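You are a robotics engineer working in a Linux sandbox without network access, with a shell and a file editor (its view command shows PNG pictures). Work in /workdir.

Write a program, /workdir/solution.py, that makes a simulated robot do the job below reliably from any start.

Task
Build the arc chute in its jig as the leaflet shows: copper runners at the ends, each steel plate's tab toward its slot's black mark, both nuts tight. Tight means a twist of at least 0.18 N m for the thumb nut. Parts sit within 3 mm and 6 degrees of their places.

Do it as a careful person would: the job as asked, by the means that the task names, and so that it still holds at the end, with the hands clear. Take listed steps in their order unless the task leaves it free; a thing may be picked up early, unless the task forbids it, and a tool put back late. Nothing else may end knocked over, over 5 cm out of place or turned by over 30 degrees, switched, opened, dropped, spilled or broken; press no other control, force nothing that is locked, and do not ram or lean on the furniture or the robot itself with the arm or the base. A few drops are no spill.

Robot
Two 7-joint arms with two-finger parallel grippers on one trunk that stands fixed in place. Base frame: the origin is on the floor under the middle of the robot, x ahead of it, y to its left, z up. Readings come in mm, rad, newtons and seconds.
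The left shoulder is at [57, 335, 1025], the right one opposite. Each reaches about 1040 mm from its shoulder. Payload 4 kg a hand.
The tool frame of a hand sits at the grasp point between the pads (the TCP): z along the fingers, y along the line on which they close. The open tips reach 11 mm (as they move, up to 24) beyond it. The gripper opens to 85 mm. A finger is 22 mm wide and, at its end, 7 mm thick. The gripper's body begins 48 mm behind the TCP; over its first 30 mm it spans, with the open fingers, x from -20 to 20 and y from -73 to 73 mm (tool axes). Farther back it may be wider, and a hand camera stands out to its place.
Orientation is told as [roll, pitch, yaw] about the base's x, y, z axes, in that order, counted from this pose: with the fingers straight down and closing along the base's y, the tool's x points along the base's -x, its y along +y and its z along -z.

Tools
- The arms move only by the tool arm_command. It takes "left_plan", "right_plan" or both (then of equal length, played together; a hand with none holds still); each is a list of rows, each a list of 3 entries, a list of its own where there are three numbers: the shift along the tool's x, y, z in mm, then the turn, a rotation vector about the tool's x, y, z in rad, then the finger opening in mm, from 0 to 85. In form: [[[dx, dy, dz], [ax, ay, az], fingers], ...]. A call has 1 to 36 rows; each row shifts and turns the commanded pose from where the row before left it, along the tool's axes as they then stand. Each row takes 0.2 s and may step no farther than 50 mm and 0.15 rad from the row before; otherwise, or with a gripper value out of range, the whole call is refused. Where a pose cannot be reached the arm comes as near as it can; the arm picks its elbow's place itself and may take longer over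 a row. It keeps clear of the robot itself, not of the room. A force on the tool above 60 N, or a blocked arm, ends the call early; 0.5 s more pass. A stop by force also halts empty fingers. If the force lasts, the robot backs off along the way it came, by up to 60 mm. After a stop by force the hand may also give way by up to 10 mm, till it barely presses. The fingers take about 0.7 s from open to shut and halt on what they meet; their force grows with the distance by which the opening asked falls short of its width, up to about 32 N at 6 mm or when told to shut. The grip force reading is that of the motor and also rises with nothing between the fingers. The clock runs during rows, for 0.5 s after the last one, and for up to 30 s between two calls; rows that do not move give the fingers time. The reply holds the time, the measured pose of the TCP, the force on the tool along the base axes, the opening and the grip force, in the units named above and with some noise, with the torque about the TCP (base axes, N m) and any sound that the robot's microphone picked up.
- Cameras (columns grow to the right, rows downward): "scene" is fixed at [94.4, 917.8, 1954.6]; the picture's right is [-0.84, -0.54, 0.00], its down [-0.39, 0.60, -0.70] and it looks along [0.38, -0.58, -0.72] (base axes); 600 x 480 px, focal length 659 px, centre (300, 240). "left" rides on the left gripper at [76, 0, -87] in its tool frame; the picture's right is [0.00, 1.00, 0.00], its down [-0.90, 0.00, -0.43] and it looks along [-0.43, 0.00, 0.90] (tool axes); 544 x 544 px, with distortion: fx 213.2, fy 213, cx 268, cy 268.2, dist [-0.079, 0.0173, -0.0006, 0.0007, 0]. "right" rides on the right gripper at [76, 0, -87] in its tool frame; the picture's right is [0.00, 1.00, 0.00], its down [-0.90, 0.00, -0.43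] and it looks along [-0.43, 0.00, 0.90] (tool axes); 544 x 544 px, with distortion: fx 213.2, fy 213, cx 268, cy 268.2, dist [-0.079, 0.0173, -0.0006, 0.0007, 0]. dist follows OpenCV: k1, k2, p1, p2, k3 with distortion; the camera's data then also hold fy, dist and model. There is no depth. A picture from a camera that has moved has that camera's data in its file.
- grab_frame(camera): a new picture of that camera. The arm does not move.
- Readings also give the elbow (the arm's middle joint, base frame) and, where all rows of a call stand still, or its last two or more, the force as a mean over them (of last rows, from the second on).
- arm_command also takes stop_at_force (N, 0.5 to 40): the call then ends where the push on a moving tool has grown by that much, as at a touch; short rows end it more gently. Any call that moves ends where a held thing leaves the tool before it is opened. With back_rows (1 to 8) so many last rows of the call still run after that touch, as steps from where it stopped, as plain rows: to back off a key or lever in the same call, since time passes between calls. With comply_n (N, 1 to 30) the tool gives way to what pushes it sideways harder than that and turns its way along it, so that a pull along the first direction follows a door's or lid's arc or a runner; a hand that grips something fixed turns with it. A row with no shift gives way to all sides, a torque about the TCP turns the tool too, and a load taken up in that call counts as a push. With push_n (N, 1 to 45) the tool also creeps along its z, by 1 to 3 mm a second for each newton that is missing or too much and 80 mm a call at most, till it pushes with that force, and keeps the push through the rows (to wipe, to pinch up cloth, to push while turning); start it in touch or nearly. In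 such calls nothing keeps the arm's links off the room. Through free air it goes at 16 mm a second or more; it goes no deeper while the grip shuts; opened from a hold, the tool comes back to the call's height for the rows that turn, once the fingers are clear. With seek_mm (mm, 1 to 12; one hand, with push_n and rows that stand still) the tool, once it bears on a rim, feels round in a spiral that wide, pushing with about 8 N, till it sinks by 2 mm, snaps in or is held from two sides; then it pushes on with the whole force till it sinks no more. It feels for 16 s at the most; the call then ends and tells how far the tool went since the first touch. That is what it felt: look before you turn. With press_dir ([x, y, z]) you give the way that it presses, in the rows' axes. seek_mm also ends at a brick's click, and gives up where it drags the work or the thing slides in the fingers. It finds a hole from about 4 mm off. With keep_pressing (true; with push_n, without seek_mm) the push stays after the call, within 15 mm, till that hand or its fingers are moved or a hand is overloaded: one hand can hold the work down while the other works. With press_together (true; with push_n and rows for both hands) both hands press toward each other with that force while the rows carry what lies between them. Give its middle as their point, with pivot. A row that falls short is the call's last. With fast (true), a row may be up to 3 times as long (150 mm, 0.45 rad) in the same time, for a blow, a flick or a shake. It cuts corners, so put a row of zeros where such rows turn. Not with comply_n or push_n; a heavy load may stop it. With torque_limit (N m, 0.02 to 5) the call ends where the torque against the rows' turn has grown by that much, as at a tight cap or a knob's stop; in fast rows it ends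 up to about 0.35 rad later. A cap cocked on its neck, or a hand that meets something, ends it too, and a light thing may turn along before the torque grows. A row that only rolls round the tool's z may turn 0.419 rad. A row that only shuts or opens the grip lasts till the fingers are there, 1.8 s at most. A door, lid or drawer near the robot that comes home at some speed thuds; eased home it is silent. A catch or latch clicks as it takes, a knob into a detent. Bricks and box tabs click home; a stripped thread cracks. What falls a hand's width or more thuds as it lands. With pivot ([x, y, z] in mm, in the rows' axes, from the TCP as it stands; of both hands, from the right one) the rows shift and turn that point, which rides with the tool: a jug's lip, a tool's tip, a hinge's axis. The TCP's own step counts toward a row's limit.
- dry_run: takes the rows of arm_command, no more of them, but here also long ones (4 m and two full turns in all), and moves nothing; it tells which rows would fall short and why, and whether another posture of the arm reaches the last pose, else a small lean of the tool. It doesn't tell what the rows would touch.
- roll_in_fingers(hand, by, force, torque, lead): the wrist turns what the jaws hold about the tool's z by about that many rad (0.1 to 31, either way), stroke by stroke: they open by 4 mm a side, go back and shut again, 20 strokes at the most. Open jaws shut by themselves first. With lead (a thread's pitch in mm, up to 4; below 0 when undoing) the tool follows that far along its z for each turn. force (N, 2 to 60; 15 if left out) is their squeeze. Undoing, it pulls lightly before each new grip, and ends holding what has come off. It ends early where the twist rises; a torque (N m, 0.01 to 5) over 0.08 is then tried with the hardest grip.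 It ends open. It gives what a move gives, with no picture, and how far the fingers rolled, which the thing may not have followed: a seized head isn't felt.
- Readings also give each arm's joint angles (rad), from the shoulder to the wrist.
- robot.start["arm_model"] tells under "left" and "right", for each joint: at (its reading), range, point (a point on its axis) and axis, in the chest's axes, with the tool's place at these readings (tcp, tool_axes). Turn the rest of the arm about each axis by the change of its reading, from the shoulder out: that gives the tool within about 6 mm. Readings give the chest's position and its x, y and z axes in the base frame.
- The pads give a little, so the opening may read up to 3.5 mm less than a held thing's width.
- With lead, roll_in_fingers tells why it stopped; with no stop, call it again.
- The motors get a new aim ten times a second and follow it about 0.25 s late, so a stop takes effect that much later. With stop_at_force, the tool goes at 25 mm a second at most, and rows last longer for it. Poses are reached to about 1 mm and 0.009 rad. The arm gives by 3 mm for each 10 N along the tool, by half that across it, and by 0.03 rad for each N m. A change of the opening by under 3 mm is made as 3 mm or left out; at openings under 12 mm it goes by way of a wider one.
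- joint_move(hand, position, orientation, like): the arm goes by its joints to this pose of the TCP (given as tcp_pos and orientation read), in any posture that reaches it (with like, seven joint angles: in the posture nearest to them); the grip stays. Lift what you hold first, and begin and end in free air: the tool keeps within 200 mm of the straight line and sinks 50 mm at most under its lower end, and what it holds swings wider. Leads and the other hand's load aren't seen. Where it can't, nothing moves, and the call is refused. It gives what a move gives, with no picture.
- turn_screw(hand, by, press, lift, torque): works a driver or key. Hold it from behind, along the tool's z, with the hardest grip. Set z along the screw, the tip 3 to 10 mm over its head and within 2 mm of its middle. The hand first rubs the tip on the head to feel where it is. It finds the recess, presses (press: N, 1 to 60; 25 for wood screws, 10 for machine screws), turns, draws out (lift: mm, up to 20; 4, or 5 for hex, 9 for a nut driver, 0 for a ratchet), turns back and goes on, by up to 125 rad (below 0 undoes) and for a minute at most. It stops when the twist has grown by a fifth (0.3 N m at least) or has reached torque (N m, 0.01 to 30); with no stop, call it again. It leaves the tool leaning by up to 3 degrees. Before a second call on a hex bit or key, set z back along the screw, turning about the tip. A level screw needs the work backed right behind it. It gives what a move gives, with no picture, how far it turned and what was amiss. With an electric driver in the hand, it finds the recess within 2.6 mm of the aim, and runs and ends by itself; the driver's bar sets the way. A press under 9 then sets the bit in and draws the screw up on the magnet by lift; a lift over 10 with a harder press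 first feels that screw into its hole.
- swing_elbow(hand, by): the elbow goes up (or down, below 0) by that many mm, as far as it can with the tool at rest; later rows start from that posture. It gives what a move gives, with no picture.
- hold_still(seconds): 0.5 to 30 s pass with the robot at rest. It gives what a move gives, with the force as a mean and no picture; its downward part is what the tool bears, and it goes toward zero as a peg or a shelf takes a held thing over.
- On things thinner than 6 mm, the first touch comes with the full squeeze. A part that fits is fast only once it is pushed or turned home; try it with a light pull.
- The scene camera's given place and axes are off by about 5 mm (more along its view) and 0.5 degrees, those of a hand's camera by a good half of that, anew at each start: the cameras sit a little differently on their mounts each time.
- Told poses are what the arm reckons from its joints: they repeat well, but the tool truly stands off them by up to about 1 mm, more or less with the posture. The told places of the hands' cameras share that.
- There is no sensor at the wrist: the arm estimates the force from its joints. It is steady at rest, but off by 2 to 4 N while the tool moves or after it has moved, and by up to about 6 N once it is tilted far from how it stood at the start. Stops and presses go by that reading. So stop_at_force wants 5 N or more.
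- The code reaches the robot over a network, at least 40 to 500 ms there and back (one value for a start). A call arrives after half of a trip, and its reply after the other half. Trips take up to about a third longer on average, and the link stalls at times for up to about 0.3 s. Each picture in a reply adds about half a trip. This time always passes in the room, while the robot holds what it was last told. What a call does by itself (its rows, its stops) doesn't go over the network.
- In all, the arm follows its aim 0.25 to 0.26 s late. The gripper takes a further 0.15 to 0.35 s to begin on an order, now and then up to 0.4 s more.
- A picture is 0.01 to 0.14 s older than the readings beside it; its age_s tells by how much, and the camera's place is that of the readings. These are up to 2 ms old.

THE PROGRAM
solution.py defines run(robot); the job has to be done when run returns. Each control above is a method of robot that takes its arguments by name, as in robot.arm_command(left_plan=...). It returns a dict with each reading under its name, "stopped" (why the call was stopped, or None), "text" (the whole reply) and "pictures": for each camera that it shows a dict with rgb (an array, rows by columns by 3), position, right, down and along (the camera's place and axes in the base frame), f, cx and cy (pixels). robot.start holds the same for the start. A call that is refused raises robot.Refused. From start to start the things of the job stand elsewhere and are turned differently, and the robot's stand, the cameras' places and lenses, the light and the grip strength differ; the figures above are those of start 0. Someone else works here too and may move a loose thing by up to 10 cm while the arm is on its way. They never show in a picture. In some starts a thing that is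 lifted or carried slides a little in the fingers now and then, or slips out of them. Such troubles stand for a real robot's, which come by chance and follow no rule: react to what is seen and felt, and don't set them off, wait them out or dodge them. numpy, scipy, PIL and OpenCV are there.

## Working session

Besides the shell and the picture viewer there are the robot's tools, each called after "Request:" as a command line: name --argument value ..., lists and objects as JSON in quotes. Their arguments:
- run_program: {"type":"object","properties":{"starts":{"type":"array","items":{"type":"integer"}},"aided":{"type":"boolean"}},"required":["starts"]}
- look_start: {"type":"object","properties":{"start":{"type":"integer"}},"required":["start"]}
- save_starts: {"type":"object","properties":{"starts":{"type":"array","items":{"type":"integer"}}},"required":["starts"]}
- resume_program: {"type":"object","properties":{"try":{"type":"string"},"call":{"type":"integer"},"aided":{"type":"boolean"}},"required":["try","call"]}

Start 0 reads:
clock: 0.0
left_tcp_pos: [307.4, 576.3, 1098.1]
left_orientation: [0.0, 0.0, 0.0]
left_ft_force: [0.0, 0.0, 0.0]
left_wrist_torque: [0.0, 0.0, 0.0]
left_width: 85.3
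left_finger_force: 0.2
left_joint angles: [-0.539, 0.082, 0.276, 1.607, -0.023, 1.456, -2.327]
left_elbow: [89.1, 353.9, 1444.0]
right_tcp_pos: [318.0, -564.6, 1099.1]
right_orientation: [0.0, 0.0, 0.0]
right_ft_force: [0.0, 0.0, 0.0]
right_wrist_torque: [0.0, 0.0, 0.0]
right_width: 85.3
right_finger_force: 0.1
right_joint angles: [-0.637, 0.084, 0.117, 1.6, -0.01, 1.459, -2.389]
right_elbow: [85.8, -356.0, 1444.1]
chest position: [0.0, 0.0, 1024.9]
chest axes: [[1.0, -0.0002, 0.0], [0.0002, 1.0, 0.0], [0.0, 0.0, 1.0]]
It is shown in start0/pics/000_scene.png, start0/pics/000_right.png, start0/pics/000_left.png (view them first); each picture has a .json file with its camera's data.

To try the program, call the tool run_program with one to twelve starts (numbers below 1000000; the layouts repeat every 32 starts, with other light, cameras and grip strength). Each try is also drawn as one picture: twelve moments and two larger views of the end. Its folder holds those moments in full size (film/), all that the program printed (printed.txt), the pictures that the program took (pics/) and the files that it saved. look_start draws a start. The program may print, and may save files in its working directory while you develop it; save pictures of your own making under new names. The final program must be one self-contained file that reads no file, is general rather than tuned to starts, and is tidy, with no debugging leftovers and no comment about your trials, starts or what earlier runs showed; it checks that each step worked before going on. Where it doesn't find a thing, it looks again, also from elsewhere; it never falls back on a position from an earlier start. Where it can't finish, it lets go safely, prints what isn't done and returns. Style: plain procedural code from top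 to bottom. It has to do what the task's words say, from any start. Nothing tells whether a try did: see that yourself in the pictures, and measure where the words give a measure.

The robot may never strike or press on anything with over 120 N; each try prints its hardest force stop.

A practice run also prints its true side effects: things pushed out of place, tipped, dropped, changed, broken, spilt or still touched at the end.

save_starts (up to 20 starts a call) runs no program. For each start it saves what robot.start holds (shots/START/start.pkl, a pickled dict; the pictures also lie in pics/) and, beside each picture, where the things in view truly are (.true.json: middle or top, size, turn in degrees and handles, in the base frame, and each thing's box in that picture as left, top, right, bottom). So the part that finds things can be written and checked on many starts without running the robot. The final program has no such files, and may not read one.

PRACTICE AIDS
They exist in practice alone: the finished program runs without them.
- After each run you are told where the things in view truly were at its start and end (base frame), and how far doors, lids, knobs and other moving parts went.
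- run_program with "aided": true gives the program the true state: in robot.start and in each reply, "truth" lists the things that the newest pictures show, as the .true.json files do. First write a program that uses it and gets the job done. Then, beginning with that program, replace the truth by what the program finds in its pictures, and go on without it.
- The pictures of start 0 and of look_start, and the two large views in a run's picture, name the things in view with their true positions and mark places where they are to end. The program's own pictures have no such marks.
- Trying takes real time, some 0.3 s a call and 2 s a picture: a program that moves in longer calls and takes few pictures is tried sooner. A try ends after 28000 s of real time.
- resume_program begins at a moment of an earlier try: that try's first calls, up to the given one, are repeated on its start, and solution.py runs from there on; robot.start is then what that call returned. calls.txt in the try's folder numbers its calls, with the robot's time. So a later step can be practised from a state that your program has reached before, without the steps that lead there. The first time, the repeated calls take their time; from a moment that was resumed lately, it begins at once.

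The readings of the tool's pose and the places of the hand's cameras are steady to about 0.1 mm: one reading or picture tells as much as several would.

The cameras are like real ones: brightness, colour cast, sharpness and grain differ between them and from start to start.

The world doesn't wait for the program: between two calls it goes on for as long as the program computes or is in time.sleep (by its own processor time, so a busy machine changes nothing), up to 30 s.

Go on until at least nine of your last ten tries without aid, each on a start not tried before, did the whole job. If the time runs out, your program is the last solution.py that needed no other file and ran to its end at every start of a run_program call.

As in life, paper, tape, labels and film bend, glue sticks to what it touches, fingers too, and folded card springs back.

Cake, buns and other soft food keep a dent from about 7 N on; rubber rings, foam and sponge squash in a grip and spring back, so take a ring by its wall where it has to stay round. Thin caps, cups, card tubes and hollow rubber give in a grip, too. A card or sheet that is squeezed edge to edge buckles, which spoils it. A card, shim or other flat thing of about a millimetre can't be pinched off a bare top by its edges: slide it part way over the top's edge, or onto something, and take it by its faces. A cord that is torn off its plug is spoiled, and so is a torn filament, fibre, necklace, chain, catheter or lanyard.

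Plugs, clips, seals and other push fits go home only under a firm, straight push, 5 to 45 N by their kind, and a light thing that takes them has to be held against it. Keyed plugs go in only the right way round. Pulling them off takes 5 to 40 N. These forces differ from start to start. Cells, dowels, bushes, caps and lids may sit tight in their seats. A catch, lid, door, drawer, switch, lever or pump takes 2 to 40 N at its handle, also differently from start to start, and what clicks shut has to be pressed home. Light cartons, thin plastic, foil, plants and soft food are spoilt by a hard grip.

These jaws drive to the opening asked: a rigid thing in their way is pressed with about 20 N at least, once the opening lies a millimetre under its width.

```bash
cd /workdir; ls -laR . | head -50; cat start0/pics/*.json; nproc; free -g; python3 -c "import cv2, scipy, numpy; print(cv2.__version__, scipy.__version__, numpy.__version__)"
```

```text
.:
total 16
drwxr-xr-x  4 agent agent 4096 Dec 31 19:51 .
drwxr-xr-x 22 root  root  4096 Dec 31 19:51 ..
drwxr-xr-x  2 agent agent 4096 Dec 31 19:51 pics
drwxr-xr-x  3 agent agent 4096 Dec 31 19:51 start0

./pics:
total 8
drwxr-xr-x 2 agent agent 4096 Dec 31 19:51 .
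drwxr-xr-x 4 agent agent 4096 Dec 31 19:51 ..

./start0:
total 12
drwxr-xr-x 3 agent agent 4096 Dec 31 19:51 .
drwxr-xr-x 4 agent agent 4096 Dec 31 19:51 ..
drwxr-xr-x 2 agent agent 4096 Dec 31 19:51 pics

./start0/pics:
total 1220
drwxr-xr-x 2 agent agent   4096 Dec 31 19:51 .
drwxr-xr-x 3 agent agent   4096 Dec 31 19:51 ..
-rw-r--r-- 1 agent agent    268 Jan  1  1970 000_left.json
-rw-r--r-- 1 agent agent 348994 Jan  1  1970 000_left.png
-rw-r--r-- 1 agent agent    274 Jan  1  1970 000_right.json
-rw-r--r-- 1 agent agent 382295 Jan  1  1970 000_right.png
-rw-r--r-- 1 agent agent    195 Jan  1  1970 000_scene.json
-rw-r--r-- 1 agent agent 490877 Jan  1  1970 000_scene.png
{"position": [230.0, 576.0, 1184.8], "right": [-0.0013, 1.0, -0.0002], "down": [0.9028, 0.0013, 0.43], "along": [0.43, 0.0004, -0.9028], "f": 213.2, "cx": 268.0, "cy": 268.2, "fy": 213.0, "dist": [-0.079, 0.0173, -0.0006, 0.0007, 0], "model": "radial", "age_s": 0.019}{"position": [241.5, -564.0, 1186.8], "right": [-0.0003, 1.0, -0.0008], "down": [0.9029, 0.0006, 0.4298], "along": [0.4298, -0.0006, -0.9029], "f": 213.2, "cx": 268.0, "cy": 268.2, "fy": 213.0, "dist": [-0.079, 0.0173, -0.0006, 0.0007, 0], "model": "radial", "age_s": 0.037}{"position": [94.4, 917.8, 1954.6], "right": [-0.841, -0.5411, 0.0], "down": [-0.3888, 0.6042, -0.6955], "along": [0.3763, -0.5849, -0.7185], "f": 659.4, "cx": 300.0, "cy": 240.0, "age_s": 0.023}2
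               total        used        free      shared  buff/cache   available
Mem:               3           0           3           0           0           3
Swap:              0           0           0
4.12.0 1.16.1 2.3.5
```

View /workdir/start0/pics/000_scene.png

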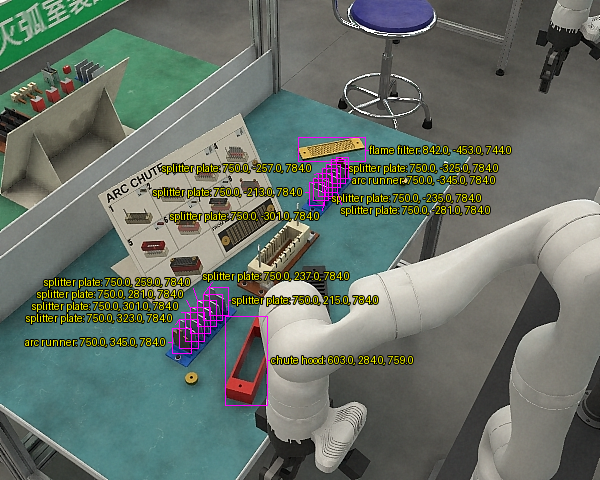

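View /workdir/start0/pics/000_right.png

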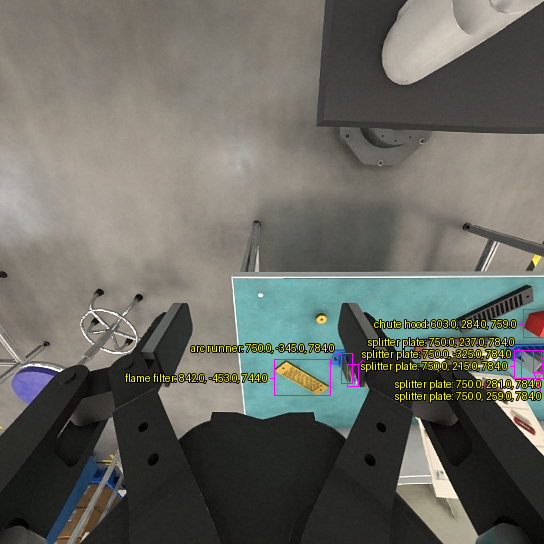

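View /workdir/start0/pics/000_left.png

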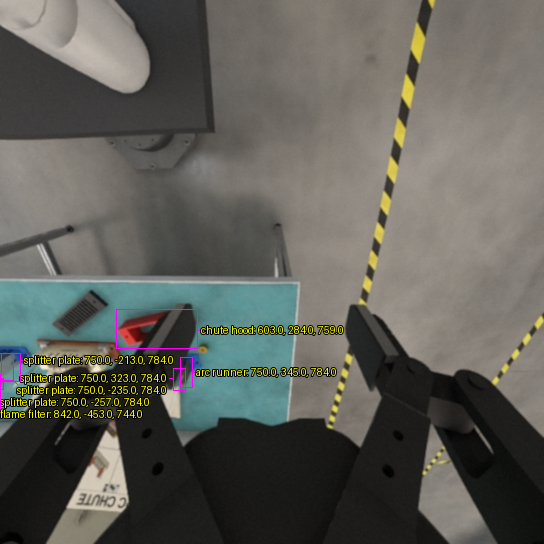

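Request:
save_starts --starts '[0,1,2,3,4,5,6,7,8,9,10,11,12,13,14,15]'

```text
shots/0: start.pkl, pics/000_scene.true.json, pics/000_right.true.json, pics/000_left.true.json
shots/1: start.pkl, pics/000_scene.true.json, pics/000_right.true.json, pics/000_left.true.json
shots/2: start.pkl, pics/000_scene.true.json, pics/000_right.true.json, pics/000_left.true.json
shots/3: start.pkl, pics/000_scene.true.json, pics/000_right.true.json, pics/000_left.true.json
shots/4: start.pkl, pics/000_scene.true.json, pics/000_right.true.json, pics/000_left.true.json
shots/5: start.pkl, pics/000_scene.true.json, pics/000_right.true.json, pics/000_left.true.json
shots/6: start.pkl, pics/000_scene.true.json, pics/000_right.true.json, pics/000_left.true.json
shots/7: start.pkl, pics/000_scene.true.json, pics/000_right.true.json, pics/000_left.true.json
shots/8: start.pkl, pics/000_scene.true.json, pics/000_right.true.json, pics/000_left.true.json
shots/9: start.pkl, pics/000_scene.true.json, pics/000_right.true.json, pics/000_left.true.json
shots/10: start.pkl, pics/000_scene.true.json, pics/000_right.true.json, pics/000_left.true.json
shots/11: start.pkl, pics/000_scene.true.json, pics/000_right.true.json, pics/000_left.true.json
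shots/12: start.pkl, pics/000_scene.true.json, pics/000_right.true.json, pics/000_left.true.json
shots/13: start.pkl, pics/000_scene.true.json, pics/000_right.true.json, pics/000_left.true.json
shots/14: start.pkl, pics/000_scene.true.json, pics/000_right.true.json, pics/000_left.true.json
shots/15: start.pkl, pics/000_scene.true.json, pics/000_right.true.json, pics/000_left.true.json
```

```bash
cd /workdir; ls -R shots/0; cat shots/0/pics/000_scene.true.json; echo; python3 -c "
import pickle
d=pickle.load(open('shots/0/start.pkl','rb'))
for k,v in d.items():
    if k=='pictures':
        for c,p in v.items(): print(c,{a:(b if a!='rgb' else b.shape) for a,b in p.items()})
    else: print(k,v)
"
```

```text
shots/0:
pics
start.pkl

shots/0/pics:
000_left.json
000_left.png
000_left.true.json
000_right.json
000_right.png
000_right.true.json
000_scene.json
000_scene.png
000_scene.true.json
{"time_s": 0.0, "things": [{"name": "arc runner", "centre": [750.0, 345.0, 784.0], "size": [2.0, 44.0, 78.0], "yaw": -90.0, "tilt": 2, "foot_top_z": [745.0, 823.0], "box": [172, 328, 191, 353]}, {"name": "splitter plate", "centre": [750.0, 323.0, 784.0], "size": [2.0, 44.0, 78.0], "yaw": -90.0, "tilt": 2, "foot_top_z": [745.0, 823.0], "box": [179, 319, 198, 348]}, {"name": "splitter plate", "centre": [750.0, 301.0, 784.0], "size": [2.0, 44.0, 78.0], "yaw": -90.0, "tilt": 2, "foot_top_z": [745.0, 823.0], "box": [185, 312, 204, 341]}, {"name": "splitter plate", "centre": [750.0, 281.0, 784.0], "size": [2.0, 44.0, 78.0], "yaw": -90.0, "tilt": 2, "foot_top_z": [745.0, 823.0], "box": [190, 307, 210, 333]}, {"name": "splitter plate", "centre": [750.0, 259.0, 784.0], "size": [2.0, 44.0, 78.0], "yaw": -90.0, "tilt": 2, "foot_top_z": [745.0, 823.0], "box": [197, 300, 216, 326]}, {"name": "splitter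 plate", "centre": [750.0, 237.0, 784.0], "size": [2.0, 44.0, 78.0], "yaw": -90.0, "tilt": 2, "foot_top_z": [745.0, 823.0], "box": [203, 294, 222, 320]}, {"name": "splitter plate", "centre": [750.0, 215.0, 784.0], "size": [2.0, 44.0, 78.0], "yaw": -90.0, "tilt": 2, "foot_top_z": [745.0, 823.0], "box": [209, 287, 228, 315]}, {"name": "splitter plate", "centre": [750.0, -213.0, 784.0], "size": [2.0, 44.0, 78.0], "yaw": -90.0, "tilt": 2, "foot_top_z": [745.0, 823.0], "box": [309, 182, 324, 205]}, {"name": "splitter plate", "centre": [750.0, -235.0, 784.0], "size": [2.0, 44.0, 78.0], "yaw": -90.0, "tilt": 2, "foot_top_z": [745.0, 823.0], "box": [313, 178, 328, 200]}, {"name": "splitter plate", "centre": [750.0, -257.0, 784.0], "size": [2.0, 44.0, 78.0], "yaw": -90.0, "tilt": 2, "foot_top_z": [745.0, 823.0], "box": [318, 173, 332, 196]}, {"name": "splitter plate", "centre": [750.0, -281.0, 784.0], "size": [2.0, 44.0, 78.0], "yaw": -90.0, "tilt": 2, "foot_top_z": [745.0, 823.0], "box": [322, 168, 337, 192]}, {"name": "splitter plate", "centre": [750.0, -301.0, 784.0], "size": [2.0, 44.0, 78.0], "yaw": -90.0, "tilt": 2, "foot_top_z": [745.0, 823.0], "box": [326, 164, 340, 187]}, {"name": "splitter plate", "centre": [750.0, -325.0, 784.0], "size": [2.0, 44.0, 78.0], "yaw": -90.0, "tilt": 2, "foot_top_z": [745.0, 823.0], "box": [331, 159, 345, 183]}, {"name": "arc runner", "centre": [750.0, -345.0, 784.0], "size": [2.0, 44.0, 78.0], "yaw": -90.0, "tilt": 2, "foot_top_z": [745.0, 823.0], "box": [336, 157, 348, 178]}, {"name": "chute hood", "centre": [603.0, 284.0, 759.0], "size": [192.0, 56.0, 39.0], "yaw": 106.0, "tilt": 0, "foot_top_z": [740.0, 779.0], "box": [225, 316, 267, 405]}, {"name": "flame filter", "centre": [842.0, -453.0, 744.0], "size": [192.0, 52.0, 8.0], "yaw": -131.0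, "tilt": 0, "foot_top_z": [740.0, 748.0], "box": [298, 137, 365, 161]}]}
stopped None
text clock: 0.0
left_tcp_pos: [307.4, 576.3, 1098.1]
left_orientation: [0.0, 0.0, 0.0]
left_ft_force: [0.0, 0.0, 0.0]
left_wrist_torque: [0.0, 0.0, 0.0]
left_width: 85.3
left_finger_force: 0.2
left_joint angles: [-0.539, 0.082, 0.276, 1.607, -0.023, 1.456, -2.327]
left_elbow: [89.1, 353.9, 1444.0]
right_tcp_pos: [318.0, -564.6, 1099.1]
right_orientation: [0.0, 0.0, 0.0]
right_ft_force: [0.0, 0.0, 0.0]
right_wrist_torque: [0.0, 0.0, 0.0]
right_width: 85.3
right_finger_force: 0.1
right_joint angles: [-0.637, 0.084, 0.117, 1.6, -0.01, 1.459, -2.389]
right_elbow: [85.8, -356.0, 1444.1]
chest position: [0.0, 0.0, 1024.9]
chest axes: [[1.0, -0.0002, 0.0], [0.0002, 1.0, 0.0], [0.0, 0.0, 1.0]]
clock 0.0
left_tcp_pos [307.4, 576.3, 1098.1]
left_orientation [0.0, 0.0, 0.0]
left_ft_force [0.0, 0.0, 0.0]
left_wrist_torque [0.0, 0.0, 0.0]
left_width 85.3
left_finger_force 0.2
left_joint angles [-0.539, 0.082, 0.276, 1.607, -0.023, 1.456, -2.327]
left_elbow [89.1, 353.9, 1444.0]
right_tcp_pos [318.0, -564.6, 1099.1]
right_orientation [0.0, 0.0, 0.0]
right_ft_force [0.0, 0.0, 0.0]
right_wrist_torque [0.0, 0.0, 0.0]
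right_width 85.3
right_finger_force 0.1
right_joint angles [-0.637, 0.084, 0.117, 1.6, -0.01, 1.459, -2.389]
right_elbow [85.8, -356.0, 1444.1]
chest position [0.0, 0.0, 1024.9]
chest axes [[1.0, -0.0002, 0.0], [0.0002, 1.0, 0.0], [0.0, 0.0, 1.0]]
scene {'position': array([  94.4,  917.8, 1954.6]), 'right': array([-0.841 , -0.5411,  0.    ]), 'down': array([-0.3888,  0.6042, -0.6955]), 'along': array([ 0.3763, -0.5849, -0.7185]), 'f': 659.4, 'cx': 300.0, 'cy': 240.0, 'age_s': 0.023, 'rgb': (480, 600, 3)}
right {'position': array([ 241.5, -564. , 1186.8]), 'right': array([-3.e-04,  1.e+00, -8.e-04]), 'down': array([9.029e-01, 6.000e-04, 4.298e-01]), 'along': array([ 4.298e-01, -6.000e-04, -9.029e-01]), 'f': 213.2, 'cx': 268.0, 'cy': 268.2, 'fy': 213.0, 'dist': array([-0.079 ,  0.0173, -0.0006,  0.0007,  0.    ]), 'model': 'radial', 'age_s': 0.037, 'rgb': (544, 544, 3)}
left {'position': array([ 230. ,  576. , 1184.8]), 'right': array([-1.3e-03,  1.0e+00, -2.0e-04]), 'down': array([0.9028, 0.0013, 0.43  ]), 'along': array([ 4.300e-01,  4.000e-04, -9.028e-01]), 'f': 213.2, 'cx': 268.0, 'cy': 268.2, 'fy': 213.0, 'dist': array([-0.079 ,  0.0173, -0.0006,  0.0007,  0.    ]), 'model': 'radial', 'age_s': 0.019, 'rgb': (544, 544, 3)}
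arm_model {'left': {'at': [-0.53843, 0.08273, 0.27629, 1.60675, -0.02269, 1.45491, -2.326], 'range': [[-3.05433, 3.05433], [-2.19911, 2.19911], [-3.05433, 3.05433], [0.03491, 2.53073], [-3.05433, 3.05433], [-2.04204, 2.04204], [-3.05433, 3.05433]], 'point': [[60.0, 330.0, -128.4], [57.2, 334.6, 0.0], [68.9, 349.0, 209.7], [88.5, 353.5, 419.2], [234.9, 500.1, 395.0], [307.0, 576.6, 382.8], [307.2, 576.5, 215.3]], 'axis': [[0.0, 0.0, -1.0], [-0.5128, 0.8585, 0.0], [0.071, 0.0424, 0.9966], [-0.7268, 0.6865, 0.0226], [0.6802, 0.7239, -0.1153], [-0.7288, 0.6847, 0.0], [0.0001, 0.0002, -1.0]], 'slides': [False, False, False, False, False, False, False], 'tcp': [307.2, 576.6, 73.3], 'tool_axes': [[-1.0, -0.0009, -0.0002], [-0.0009, 1.0, 0.0002], [0.0001, 0.0002, -1.0]]}, 'right': {'at': [-0.63617, 0.08343, 0.11641, 1.60012, -0.00977, 1.45822, -2.38848], 'range': [[-3.05433, 3.05433], [-2.19911, 2.19911], [-3.05433, 3.05433], [0.03491, 2.53073], [-3.05433, 3.05433], [-2.04204, 2.04204], [-3.05433, 3.05433]], 'point': [[60.0, -330.0, -128.4], [56.8, -334.3, 0.0], [67.1, -349.9, 209.6], [85.6, -355.6, 419.2], [241.0, -492.7, 395.8], [317.9, -564.5, 384.0], [318.1, -564.4, 216.5]], 'axis': [[0.0, 0.0, 1.0], [0.5942, 0.8043, 0.0], [-0.067, 0.0495, -0.9965], [0.6832, 0.7301, -0.0097], [-0.7248, 0.6798, 0.112], [0.6841, 0.7294, 0.0], [-0.0002, 0.0002, 1.0]], 'slides': [False, False, False, False, False, False, False], 'tcp': [318.1, -564.5, 74.5], 'tool_axes': [[-1.0, 0.0002, -0.0002], [0.0002, 1.0, -0.0002], [0.0002, -0.0002, -1.0]]}}
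```

```bash
cd /workdir; mkdir -p v; python3 -c "
from PIL import Image
import pickle
for b in range(4):
    W=Image.new('RGB',(1800,1440))
    for i in range(4):
        d=pickle.load(open(f'shots/{b*4+i}/start.pkl','rb'))
        W.paste(Image.fromarray(d['pictures']['scene']['rgb']).resize((900,720),Image.LANCZOS),((i%2)*900,(i//2)*720))
    W.save(f'v/scenes{b}.png')
d=pickle.load(open(f'shots/0/start.pkl','rb'))
Image.fromarray(d['pictures']['scene']['rgb']).crop((90,100,410,420)).resize((1280,1280),Image.LANCZOS).save('v/s0.png')
"
```

```text
(no output)
```

View /workdir/v/s0.png

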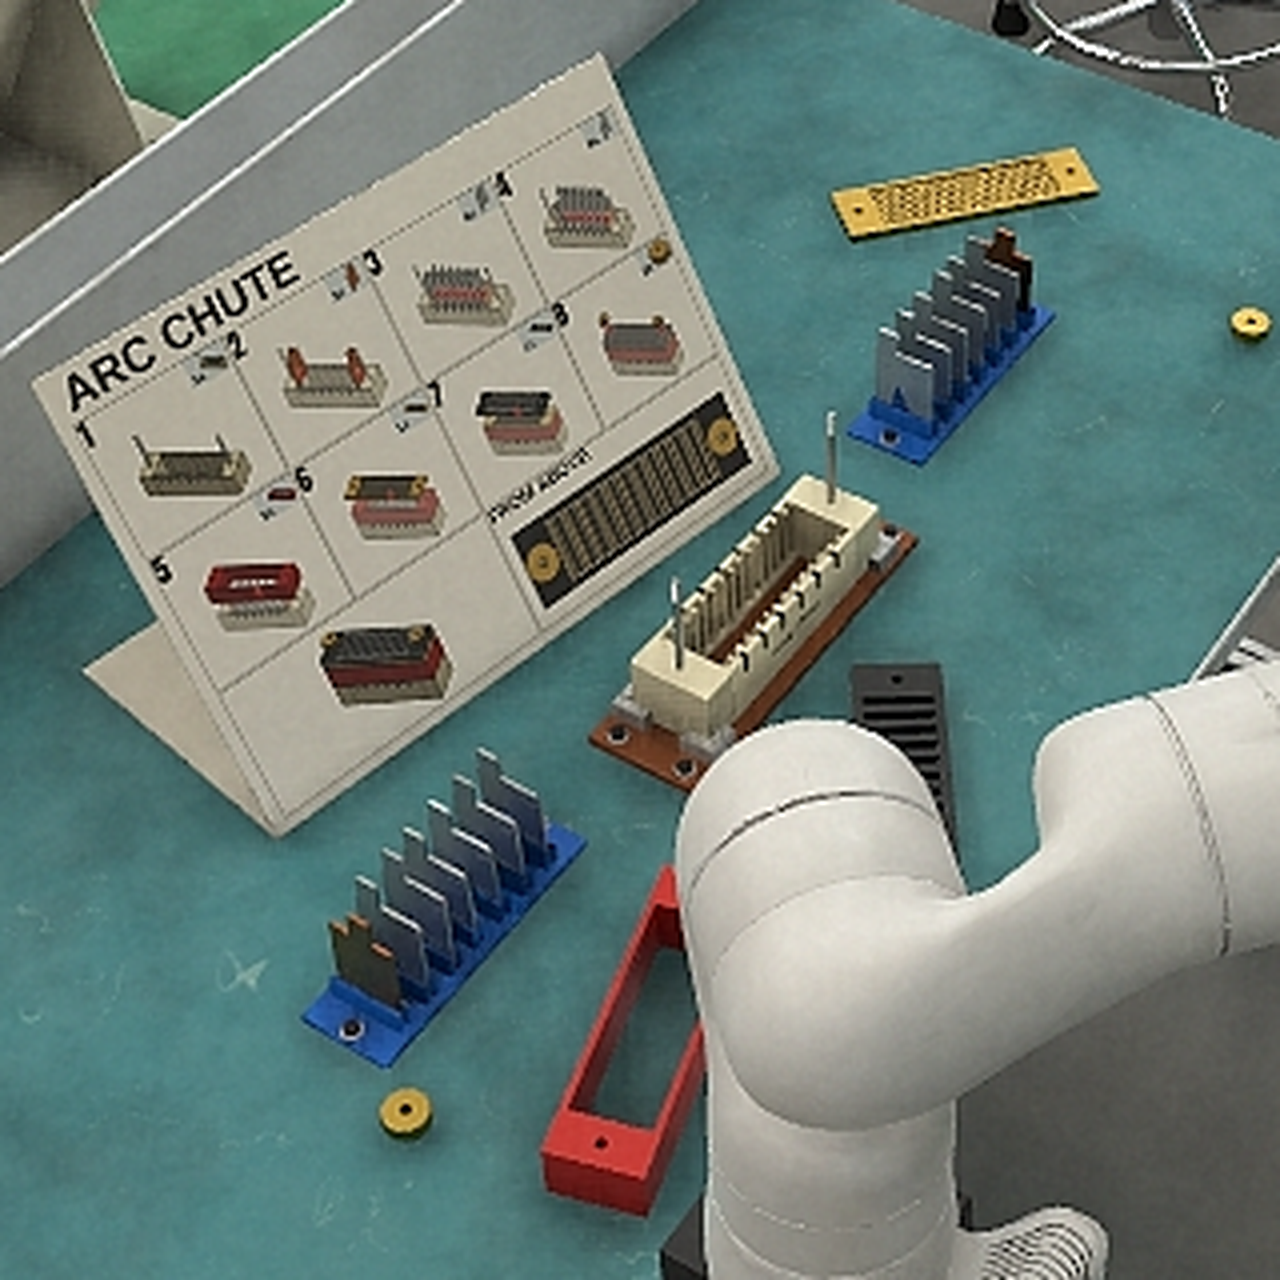

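View /workdir/v/scenes0.png

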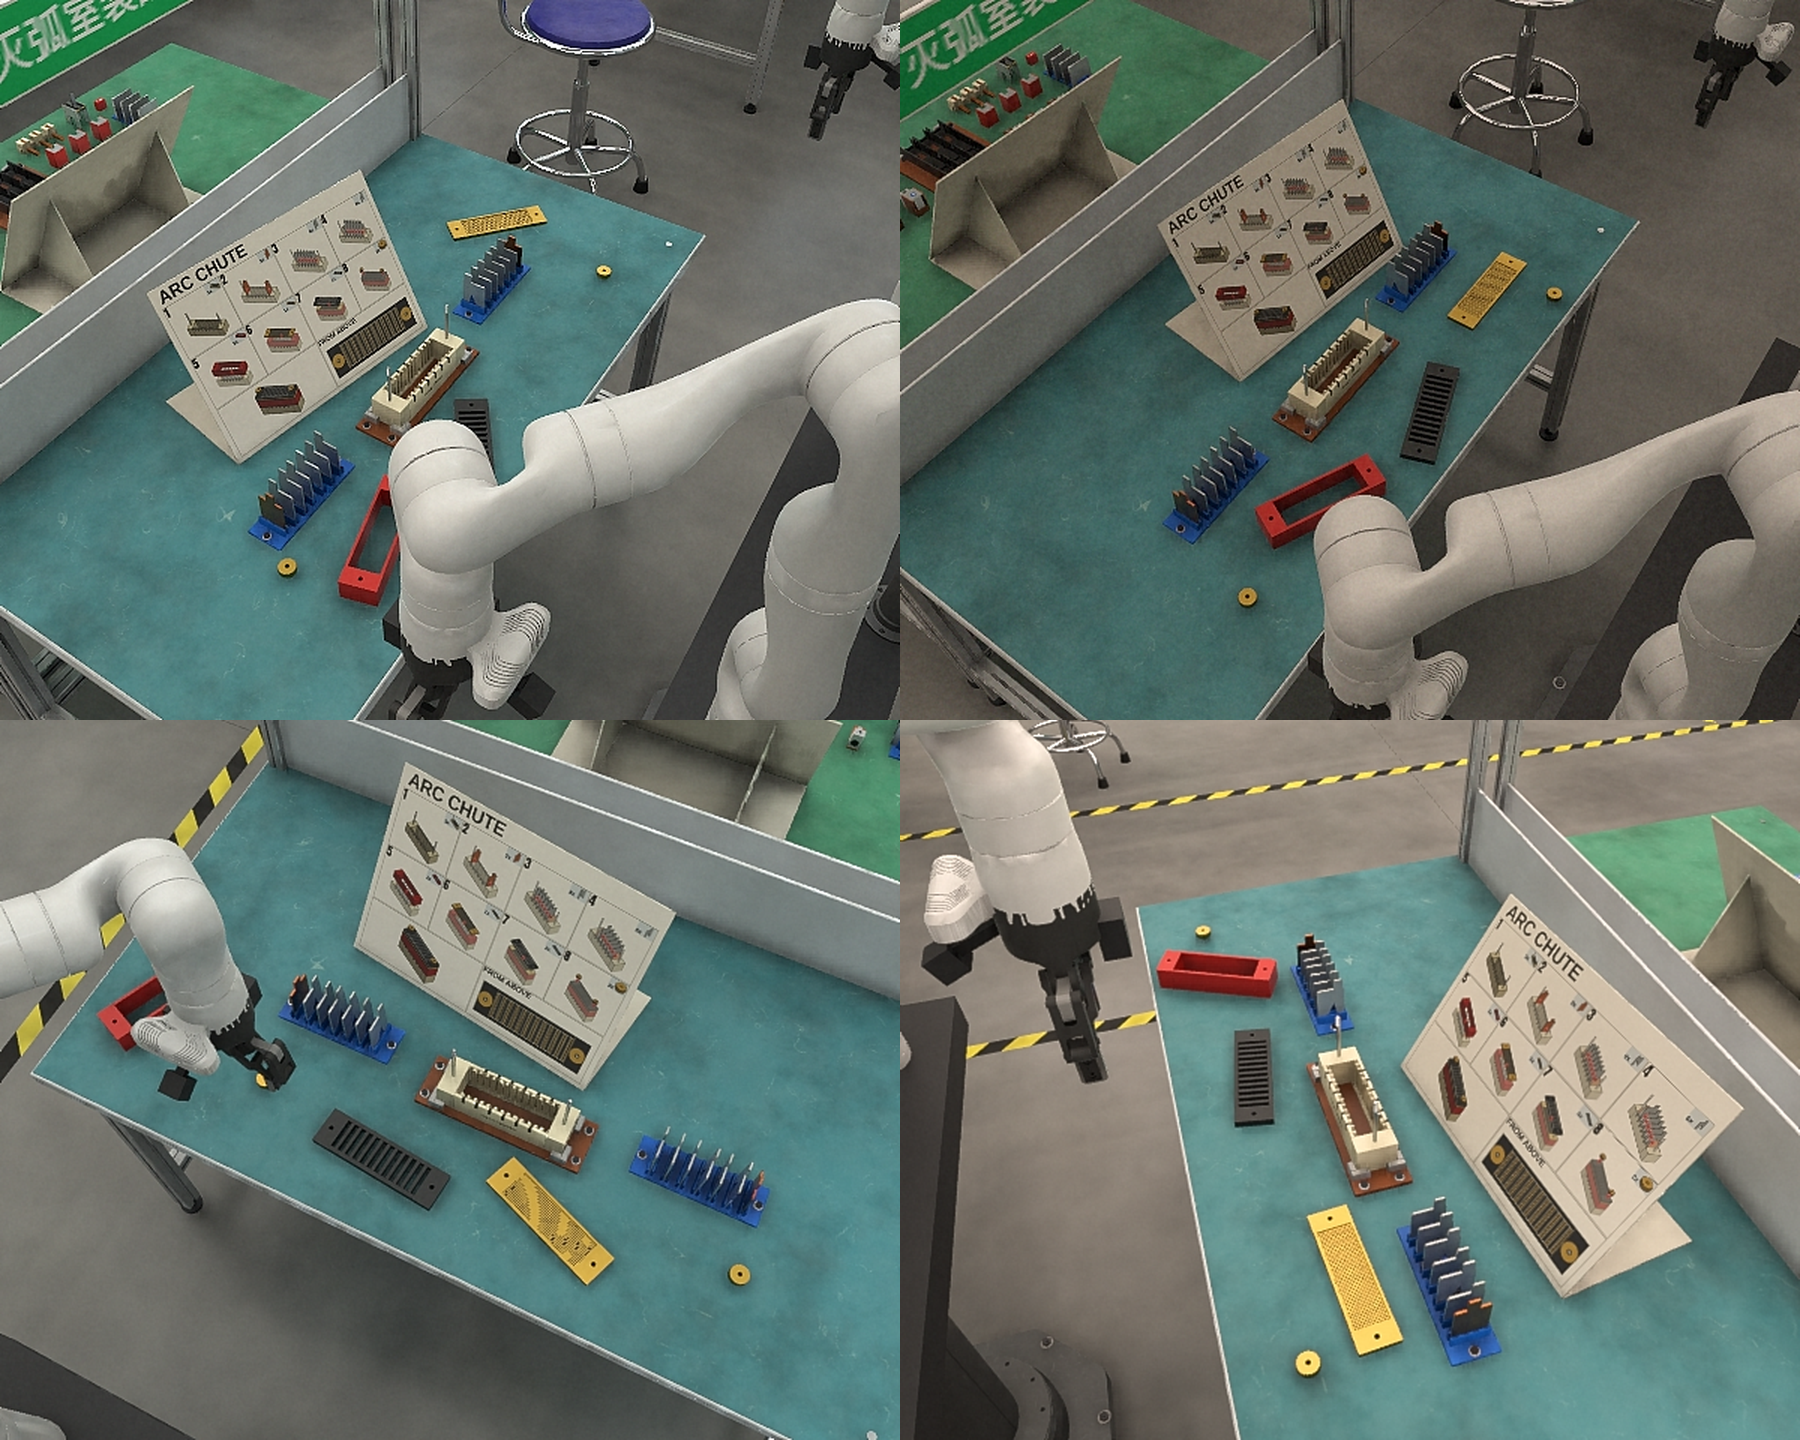

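View /workdir/v/scenes1.png

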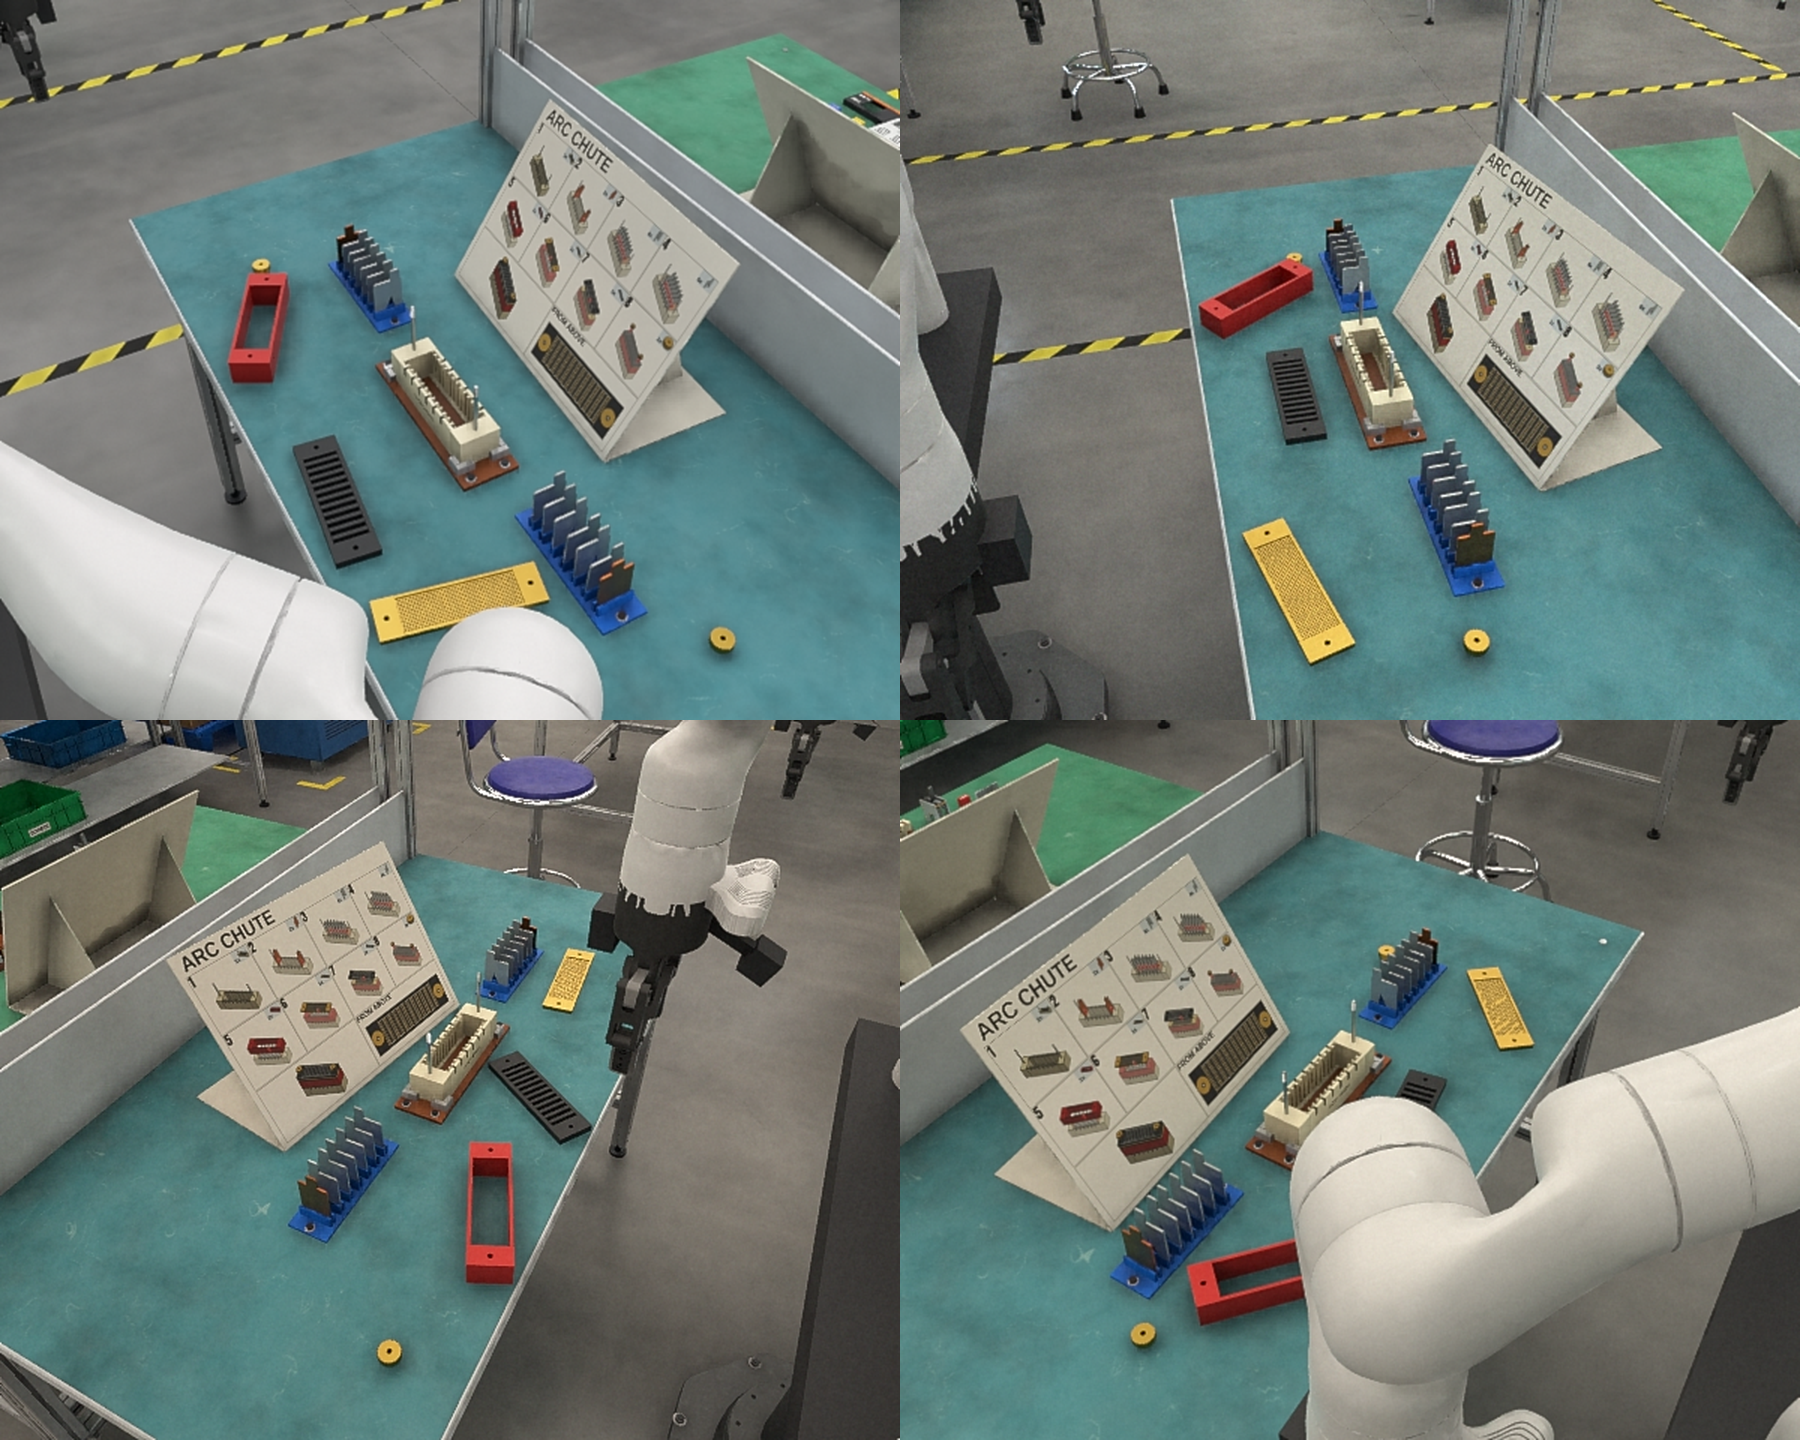

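Request:
save_starts --starts '[16,17,18,19,20,21,22,23,24,25,26,27,28,29,30,31]'

```text
shots/16: start.pkl, pics/000_scene.true.json, pics/000_right.true.json, pics/000_left.true.json
shots/17: start.pkl, pics/000_scene.true.json, pics/000_right.true.json, pics/000_left.true.json
shots/18: start.pkl, pics/000_scene.true.json, pics/000_right.true.json, pics/000_left.true.json
shots/19: start.pkl, pics/000_scene.true.json, pics/000_right.true.json, pics/000_left.true.json
shots/20: start.pkl, pics/000_scene.true.json, pics/000_right.true.json, pics/000_left.true.json
shots/21: start.pkl, pics/000_scene.true.json, pics/000_right.true.json, pics/000_left.true.json
shots/22: start.pkl, pics/000_scene.true.json, pics/000_right.true.json, pics/000_left.true.json
shots/23: start.pkl, pics/000_scene.true.json, pics/000_right.true.json, pics/000_left.true.json
shots/24: start.pkl, pics/000_scene.true.json, pics/000_right.true.json, pics/000_left.true.json
shots/25: start.pkl, pics/000_scene.true.json, pics/000_right.true.json, pics/000_left.true.json
shots/26: start.pkl, pics/000_scene.true.json, pics/000_right.true.json, pics/000_left.true.json
shots/27: start.pkl, pics/000_scene.true.json, pics/000_right.true.json, pics/000_left.true.json
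shots/28: start.pkl, pics/000_scene.true.json, pics/000_right.true.json, pics/000_left.true.json
shots/29: start.pkl, pics/000_scene.true.json, pics/000_right.true.json, pics/000_left.true.json
shots/30: start.pkl, pics/000_scene.true.json, pics/000_right.true.json, pics/000_left.true.json
shots/31: start.pkl, pics/000_scene.true.json, pics/000_right.true.json, pics/000_left.true.json
```

```bash
cd /workdir; python3 -c "
import json,pickle
for s in range(32):
    T={}
    for c in ['scene','left','right']:
        for t in json.load(open(f'shots/{s}/pics/000_{c}.true.json'))['things']:
            T[(t['name'],tuple(t['centre']))]=t
    d=pickle.load(open(f'shots/{s}/start.pkl','rb'))
    print(s,'cam',d['pictures']['scene']['position'],d['pictures']['scene']['f'], 'chest',d['chest position'])
    print('    ',[(k[0],k[1],t['yaw']) for k,t in T.items() if k[0]!='splitter plate'], sum(k[0]=='splitter plate' for k in T))
"
```

```text
0 cam [  94.4  917.8 1954.6] 659.4 chest [0.0, 0.0, 1024.9]
     [('arc runner', (750.0, 345.0, 784.0), -90.0), ('arc runner', (750.0, -345.0, 784.0), -90.0), ('chute hood', (603.0, 284.0, 759.0), 106.0), ('flame filter', (842.0, -453.0, 744.0), -131.0)] 12
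1 cam [ 113.2  853.3 2044.9] 659.4 chest [0.1, 0.1, 1024.6]
     [('arc runner', (750.0, 395.0, 784.0), -90.0), ('arc runner', (750.0, -295.0, 784.0), -90.0), ('chute hood', (603.0, 260.0, 759.0), 65.0), ('flame filter', (624.0, -269.0, 744.0), -90.0)] 12
2 cam [ 220.7 -154.  1957.5] 615.5 chest [0.1, -0.1, 1024.8]
     [('arc runner', (750.0, 345.0, 784.0), -90.0), ('arc runner', (750.0, -345.0, 784.0), -90.0), ('chute hood', (670.0, 531.0, 759.0), 157.0), ('flame filter', (608.0, -116.0, 744.0), -112.0)] 12
3 cam [ 508.1 -683.  1558.8] 507.9 chest [-0.0, -0.2, 1024.6]
     [('arc runner', (750.0, 345.0, 784.0), -90.0), ('arc runner', (750.0, -345.0, 784.0), -90.0), ('chute hood', (595.0, 368.0, 759.0), 155.0), ('flame filter', (648.0, -235.0, 744.0), -87.0)] 12
4 cam [ 305.4 -795.8 1693.6] 659.4 chest [0.0, 0.1, 1024.8]
     [('arc runner', (750.0, 345.0, 784.0), -90.0), ('arc runner', (750.0, -345.0, 784.0), -90.0), ('chute hood', (571.0, 265.0, 759.0), -119.0), ('flame filter', (604.0, -262.0, 744.0), -13.0)] 12
5 cam [ 471.1 -908.5 1534.9] 577.0 chest [0.1, -0.1, 1024.7]
     [('arc runner', (750.0, 345.0, 784.0), -90.0), ('arc runner', (750.0, -345.0, 784.0), -90.0), ('chute hood', (593.0, 238.0, 759.0), 32.0), ('flame filter', (551.0, -319.0, 744.0), -77.0)] 12
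6 cam [ 342.2  719.8 1502.2] 478.8 chest [-0.1, 0.1, 1024.8]
     [('arc runner', (750.0, 295.0, 784.0), -90.0), ('arc runner', (750.0, -395.0, 784.0), -90.0), ('chute hood', (553.0, 195.0, 759.0), 114.0), ('flame filter', (643.0, -352.0, 744.0), 97.0)] 12
7 cam [ 219.3  751.4 1651.2] 617.5 chest [-0.1, 0.0, 1024.9]
     [('arc runner', (750.0, 345.0, 784.0), -90.0), ('arc runner', (750.0, -345.0, 784.0), -90.0), ('chute hood', (608.0, 276.0, 759.0), 49.0), ('flame filter', (604.0, -320.0, 744.0), 131.0)] 12
8 cam [ -95.9  584.7 2048.3] 659.4 chest [-0.1, 0.0, 1024.8]
     [('arc runner', (750.0, 345.0, 784.0), -90.0), ('arc runner', (750.0, -345.0, 784.0), -90.0), ('chute hood', (651.0, 320.0, 759.0), -72.0), ('flame filter', (608.0, -430.0, 744.0), -52.0)] 12
9 cam [ 221.2  609.5 1783.3] 530.8 chest [-0.2, 0.0, 1024.7]
     [('arc runner', (750.0, 345.0, 784.0), -90.0), ('arc runner', (750.0, -345.0, 784.0), -90.0), ('chute hood', (602.0, 214.0, 759.0), -94.0), ('flame filter', (551.0, -287.0, 744.0), 64.0)] 12
10 cam [ 121.  -468.1 1749.6] 638.3 chest [-0.1, -0.0, 1024.7]
     [('arc runner', (750.0, 395.0, 784.0), -90.0), ('arc runner', (750.0, -295.0, 784.0), -90.0), ('chute hood', (599.0, 283.0, 759.0), -51.0), ('flame filter', (529.0, -216.0, 744.0), 101.0)] 12
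11 cam [ 382.3  621.9 1831.2] 577.4 chest [-0.2, -0.1, 1024.8]
     [('arc runner', (750.0, 345.0, 784.0), -90.0), ('arc runner', (750.0, -345.0, 784.0), -90.0), ('chute hood', (555.0, 149.0, 759.0), 116.0), ('flame filter', (622.0, -308.0, 744.0), -59.0)] 12
12 cam [ 316.5 -673.9 1751.3] 464.0 chest [-0.1, -0.1, 1024.7]
     [('arc runner', (750.0, 295.0, 784.0), -90.0), ('arc runner', (750.0, -395.0, 784.0), -90.0), ('chute hood', (610.0, 221.0, 759.0), 84.0), ('flame filter', (592.0, -328.0, 744.0), 134.0)] 12
13 cam [ 395.6  902.2 1682.2] 513.9 chest [0.2, 0.0, 1024.9]
     [('arc runner', (750.0, 395.0, 784.0), -90.0), ('arc runner', (750.0, -295.0, 784.0), -90.0), ('chute hood', (617.0, 361.0, 759.0), 88.0), ('flame filter', (600.0, -143.0, 744.0), -18.0)] 12
14 cam [ 356.3  490.3 1687.8] 460.7 chest [-0.1, 0.1, 1024.8]
     [('arc runner', (750.0, 345.0, 784.0), -90.0), ('arc runner', (750.0, -345.0, 784.0), -90.0), ('chute hood', (587.0, 254.0, 759.0), -50.0), ('flame filter', (614.0, -266.0, 744.0), 90.0)] 12
15 cam [ 270.6 -690.  1797.9] 600.3 chest [-0.0, -0.2, 1024.6]
     [('arc runner', (750.0, 295.0, 784.0), -90.0), ('arc runner', (750.0, -395.0, 784.0), -90.0), ('chute hood', (601.0, 143.0, 759.0), 28.0), ('flame filter', (582.0, -233.0, 744.0), -23.0)] 12
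16 cam [  367.6 -1057.5  1753.1] 615.7 chest [-0.0, 0.1, 1024.9]
     [('arc runner', (750.0, 295.0, 784.0), -90.0), ('arc runner', (750.0, -395.0, 784.0), -90.0), ('chute hood', (586.0, 170.0, 759.0), 172.0), ('flame filter', (558.0, -386.0, 744.0), -111.0)] 12
17 cam [ 287.3 -157.4 2036.7] 487.0 chest [0.2, -0.1, 1024.7]
     [('arc runner', (750.0, 245.0, 784.0), -90.0), ('arc runner', (750.0, -445.0, 784.0), -90.0), ('chute hood', (662.0, 213.0, 759.0), -93.0), ('flame filter', (629.0, -339.0, 744.0), -98.0)] 12
18 cam [ 253.3 -537.6 1758.4] 567.1 chest [0.1, -0.2, 1024.9]
     [('arc runner', (750.0, 395.0, 784.0), -90.0), ('arc runner', (750.0, -295.0, 784.0), -90.0), ('chute hood', (566.0, 323.0, 759.0), 102.0), ('flame filter', (631.0, -156.0, 744.0), 98.0)] 12
19 cam [ 252.2 -623.2 1853.2] 619.3 chest [-0.0, -0.0, 1024.9]
     [('arc runner', (750.0, 345.0, 784.0), -90.0), ('arc runner', (750.0, -345.0, 784.0), -90.0), ('chute hood', (728.0, 483.0, 759.0), 152.0), ('flame filter', (607.0, -279.0, 744.0), -44.0)] 12
20 cam [  18.2  751.5 1447.2] 659.4 chest [-0.0, -0.0, 1024.8]
     [('arc runner', (750.0, 345.0, 784.0), -90.0), ('arc runner', (750.0, -345.0, 784.0), -90.0), ('chute hood', (590.0, 158.0, 759.0), -68.0), ('flame filter', (672.0, -244.0, 744.0), 88.0)] 12
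21 cam [ 469.2  811.  1701.7] 528.3 chest [0.0, -0.1, 1024.7]
     [('arc runner', (750.0, 345.0, 784.0), -90.0), ('arc runner', (750.0, -345.0, 784.0), -90.0), ('chute hood', (599.0, 261.0, 759.0), -78.0), ('flame filter', (636.0, -270.0, 744.0), -56.0)] 12
22 cam [ 341.7 -147.  1915.5] 653.9 chest [0.0, 0.1, 1024.7]
     [('arc runner', (750.0, 295.0, 784.0), -90.0), ('arc runner', (750.0, -395.0, 784.0), -90.0), ('chute hood', (601.0, 269.0, 759.0), -173.0), ('flame filter', (587.0, -262.0, 744.0), 121.0)] 12
23 cam [  177.1 -1056.9  1809.8] 659.4 chest [-0.1, -0.1, 1025.0]
     [('arc runner', (750.0, 395.0, 784.0), -90.0), ('arc runner', (750.0, -295.0, 784.0), -90.0), ('chute hood', (603.0, 256.0, 759.0), 166.0), ('flame filter', (564.0, -257.0, 744.0), 58.0)] 12
24 cam [ 321.3  585.1 1860. ] 633.5 chest [-0.1, 0.0, 1024.8]
     [('arc runner', (750.0, 295.0, 784.0), -90.0), ('arc runner', (750.0, -395.0, 784.0), -90.0), ('chute hood', (614.0, 131.0, 759.0), 96.0), ('flame filter', (555.0, -443.0, 744.0), 100.0)] 12
25 cam [  139.4 -1004.9  1872. ] 659.4 chest [0.1, 0.0, 1024.7]
     [('arc runner', (750.0, 345.0, 784.0), -90.0), ('arc runner', (750.0, -345.0, 784.0), -90.0), ('chute hood', (583.0, 225.0, 759.0), -166.0), ('flame filter', (611.0, -393.0, 744.0), -113.0)] 12
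26 cam [  423.7 -1033.   1538.6] 659.4 chest [-0.2, -0.0, 1024.8]
     [('arc runner', (750.0, 345.0, 784.0), -90.0), ('arc runner', (750.0, -345.0, 784.0), -90.0), ('chute hood', (549.0, 235.0, 759.0), 101.0), ('flame filter', (600.0, -201.0, 744.0), 25.0)] 12
27 cam [  68.7  659.3 2113.3] 659.4 chest [-0.0, -0.0, 1024.7]
     [('arc runner', (750.0, 295.0, 784.0), -90.0), ('arc runner', (750.0, -395.0, 784.0), -90.0), ('chute hood', (601.0, 138.0, 759.0), -97.0), ('flame filter', (579.0, -428.0, 744.0), 130.0)] 12
28 cam [ 548.  -606.7 1648.2] 461.9 chest [0.0, 0.0, 1024.6]
     [('arc runner', (750.0, 345.0, 784.0), -90.0), ('arc runner', (750.0, -345.0, 784.0), -90.0), ('chute hood', (572.0, 243.0, 759.0), 57.0), ('flame filter', (592.0, -316.0, 744.0), -60.0)] 12
29 cam [ 258.9  543.3 1831.4] 626.0 chest [-0.1, 0.2, 1024.9]
     [('arc runner', (750.0, 345.0, 784.0), -90.0), ('arc runner', (750.0, -345.0, 784.0), -90.0), ('chute hood', (833.0, 451.0, 759.0), 158.0), ('flame filter', (640.0, -538.0, 744.0), 38.0)] 12
30 cam [ 250.3  659.4 1776.7] 509.9 chest [-0.1, -0.1, 1024.8]
     [('arc runner', (750.0, 345.0, 784.0), -90.0), ('arc runner', (750.0, -345.0, 784.0), -90.0), ('chute hood', (599.0, 359.0, 759.0), -96.0), ('flame filter', (920.0, -424.0, 744.0), 154.0)] 12
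31 cam [ 330.9 -868.5 1591. ] 600.1 chest [-0.1, -0.0, 1024.8]
     [('arc runner', (750.0, 295.0, 784.0), -90.0), ('arc runner', (750.0, -395.0, 784.0), -90.0), ('chute hood', (616.0, 242.0, 759.0), 48.0), ('flame filter', (619.0, -286.0, 744.0), -133.0)] 12
```

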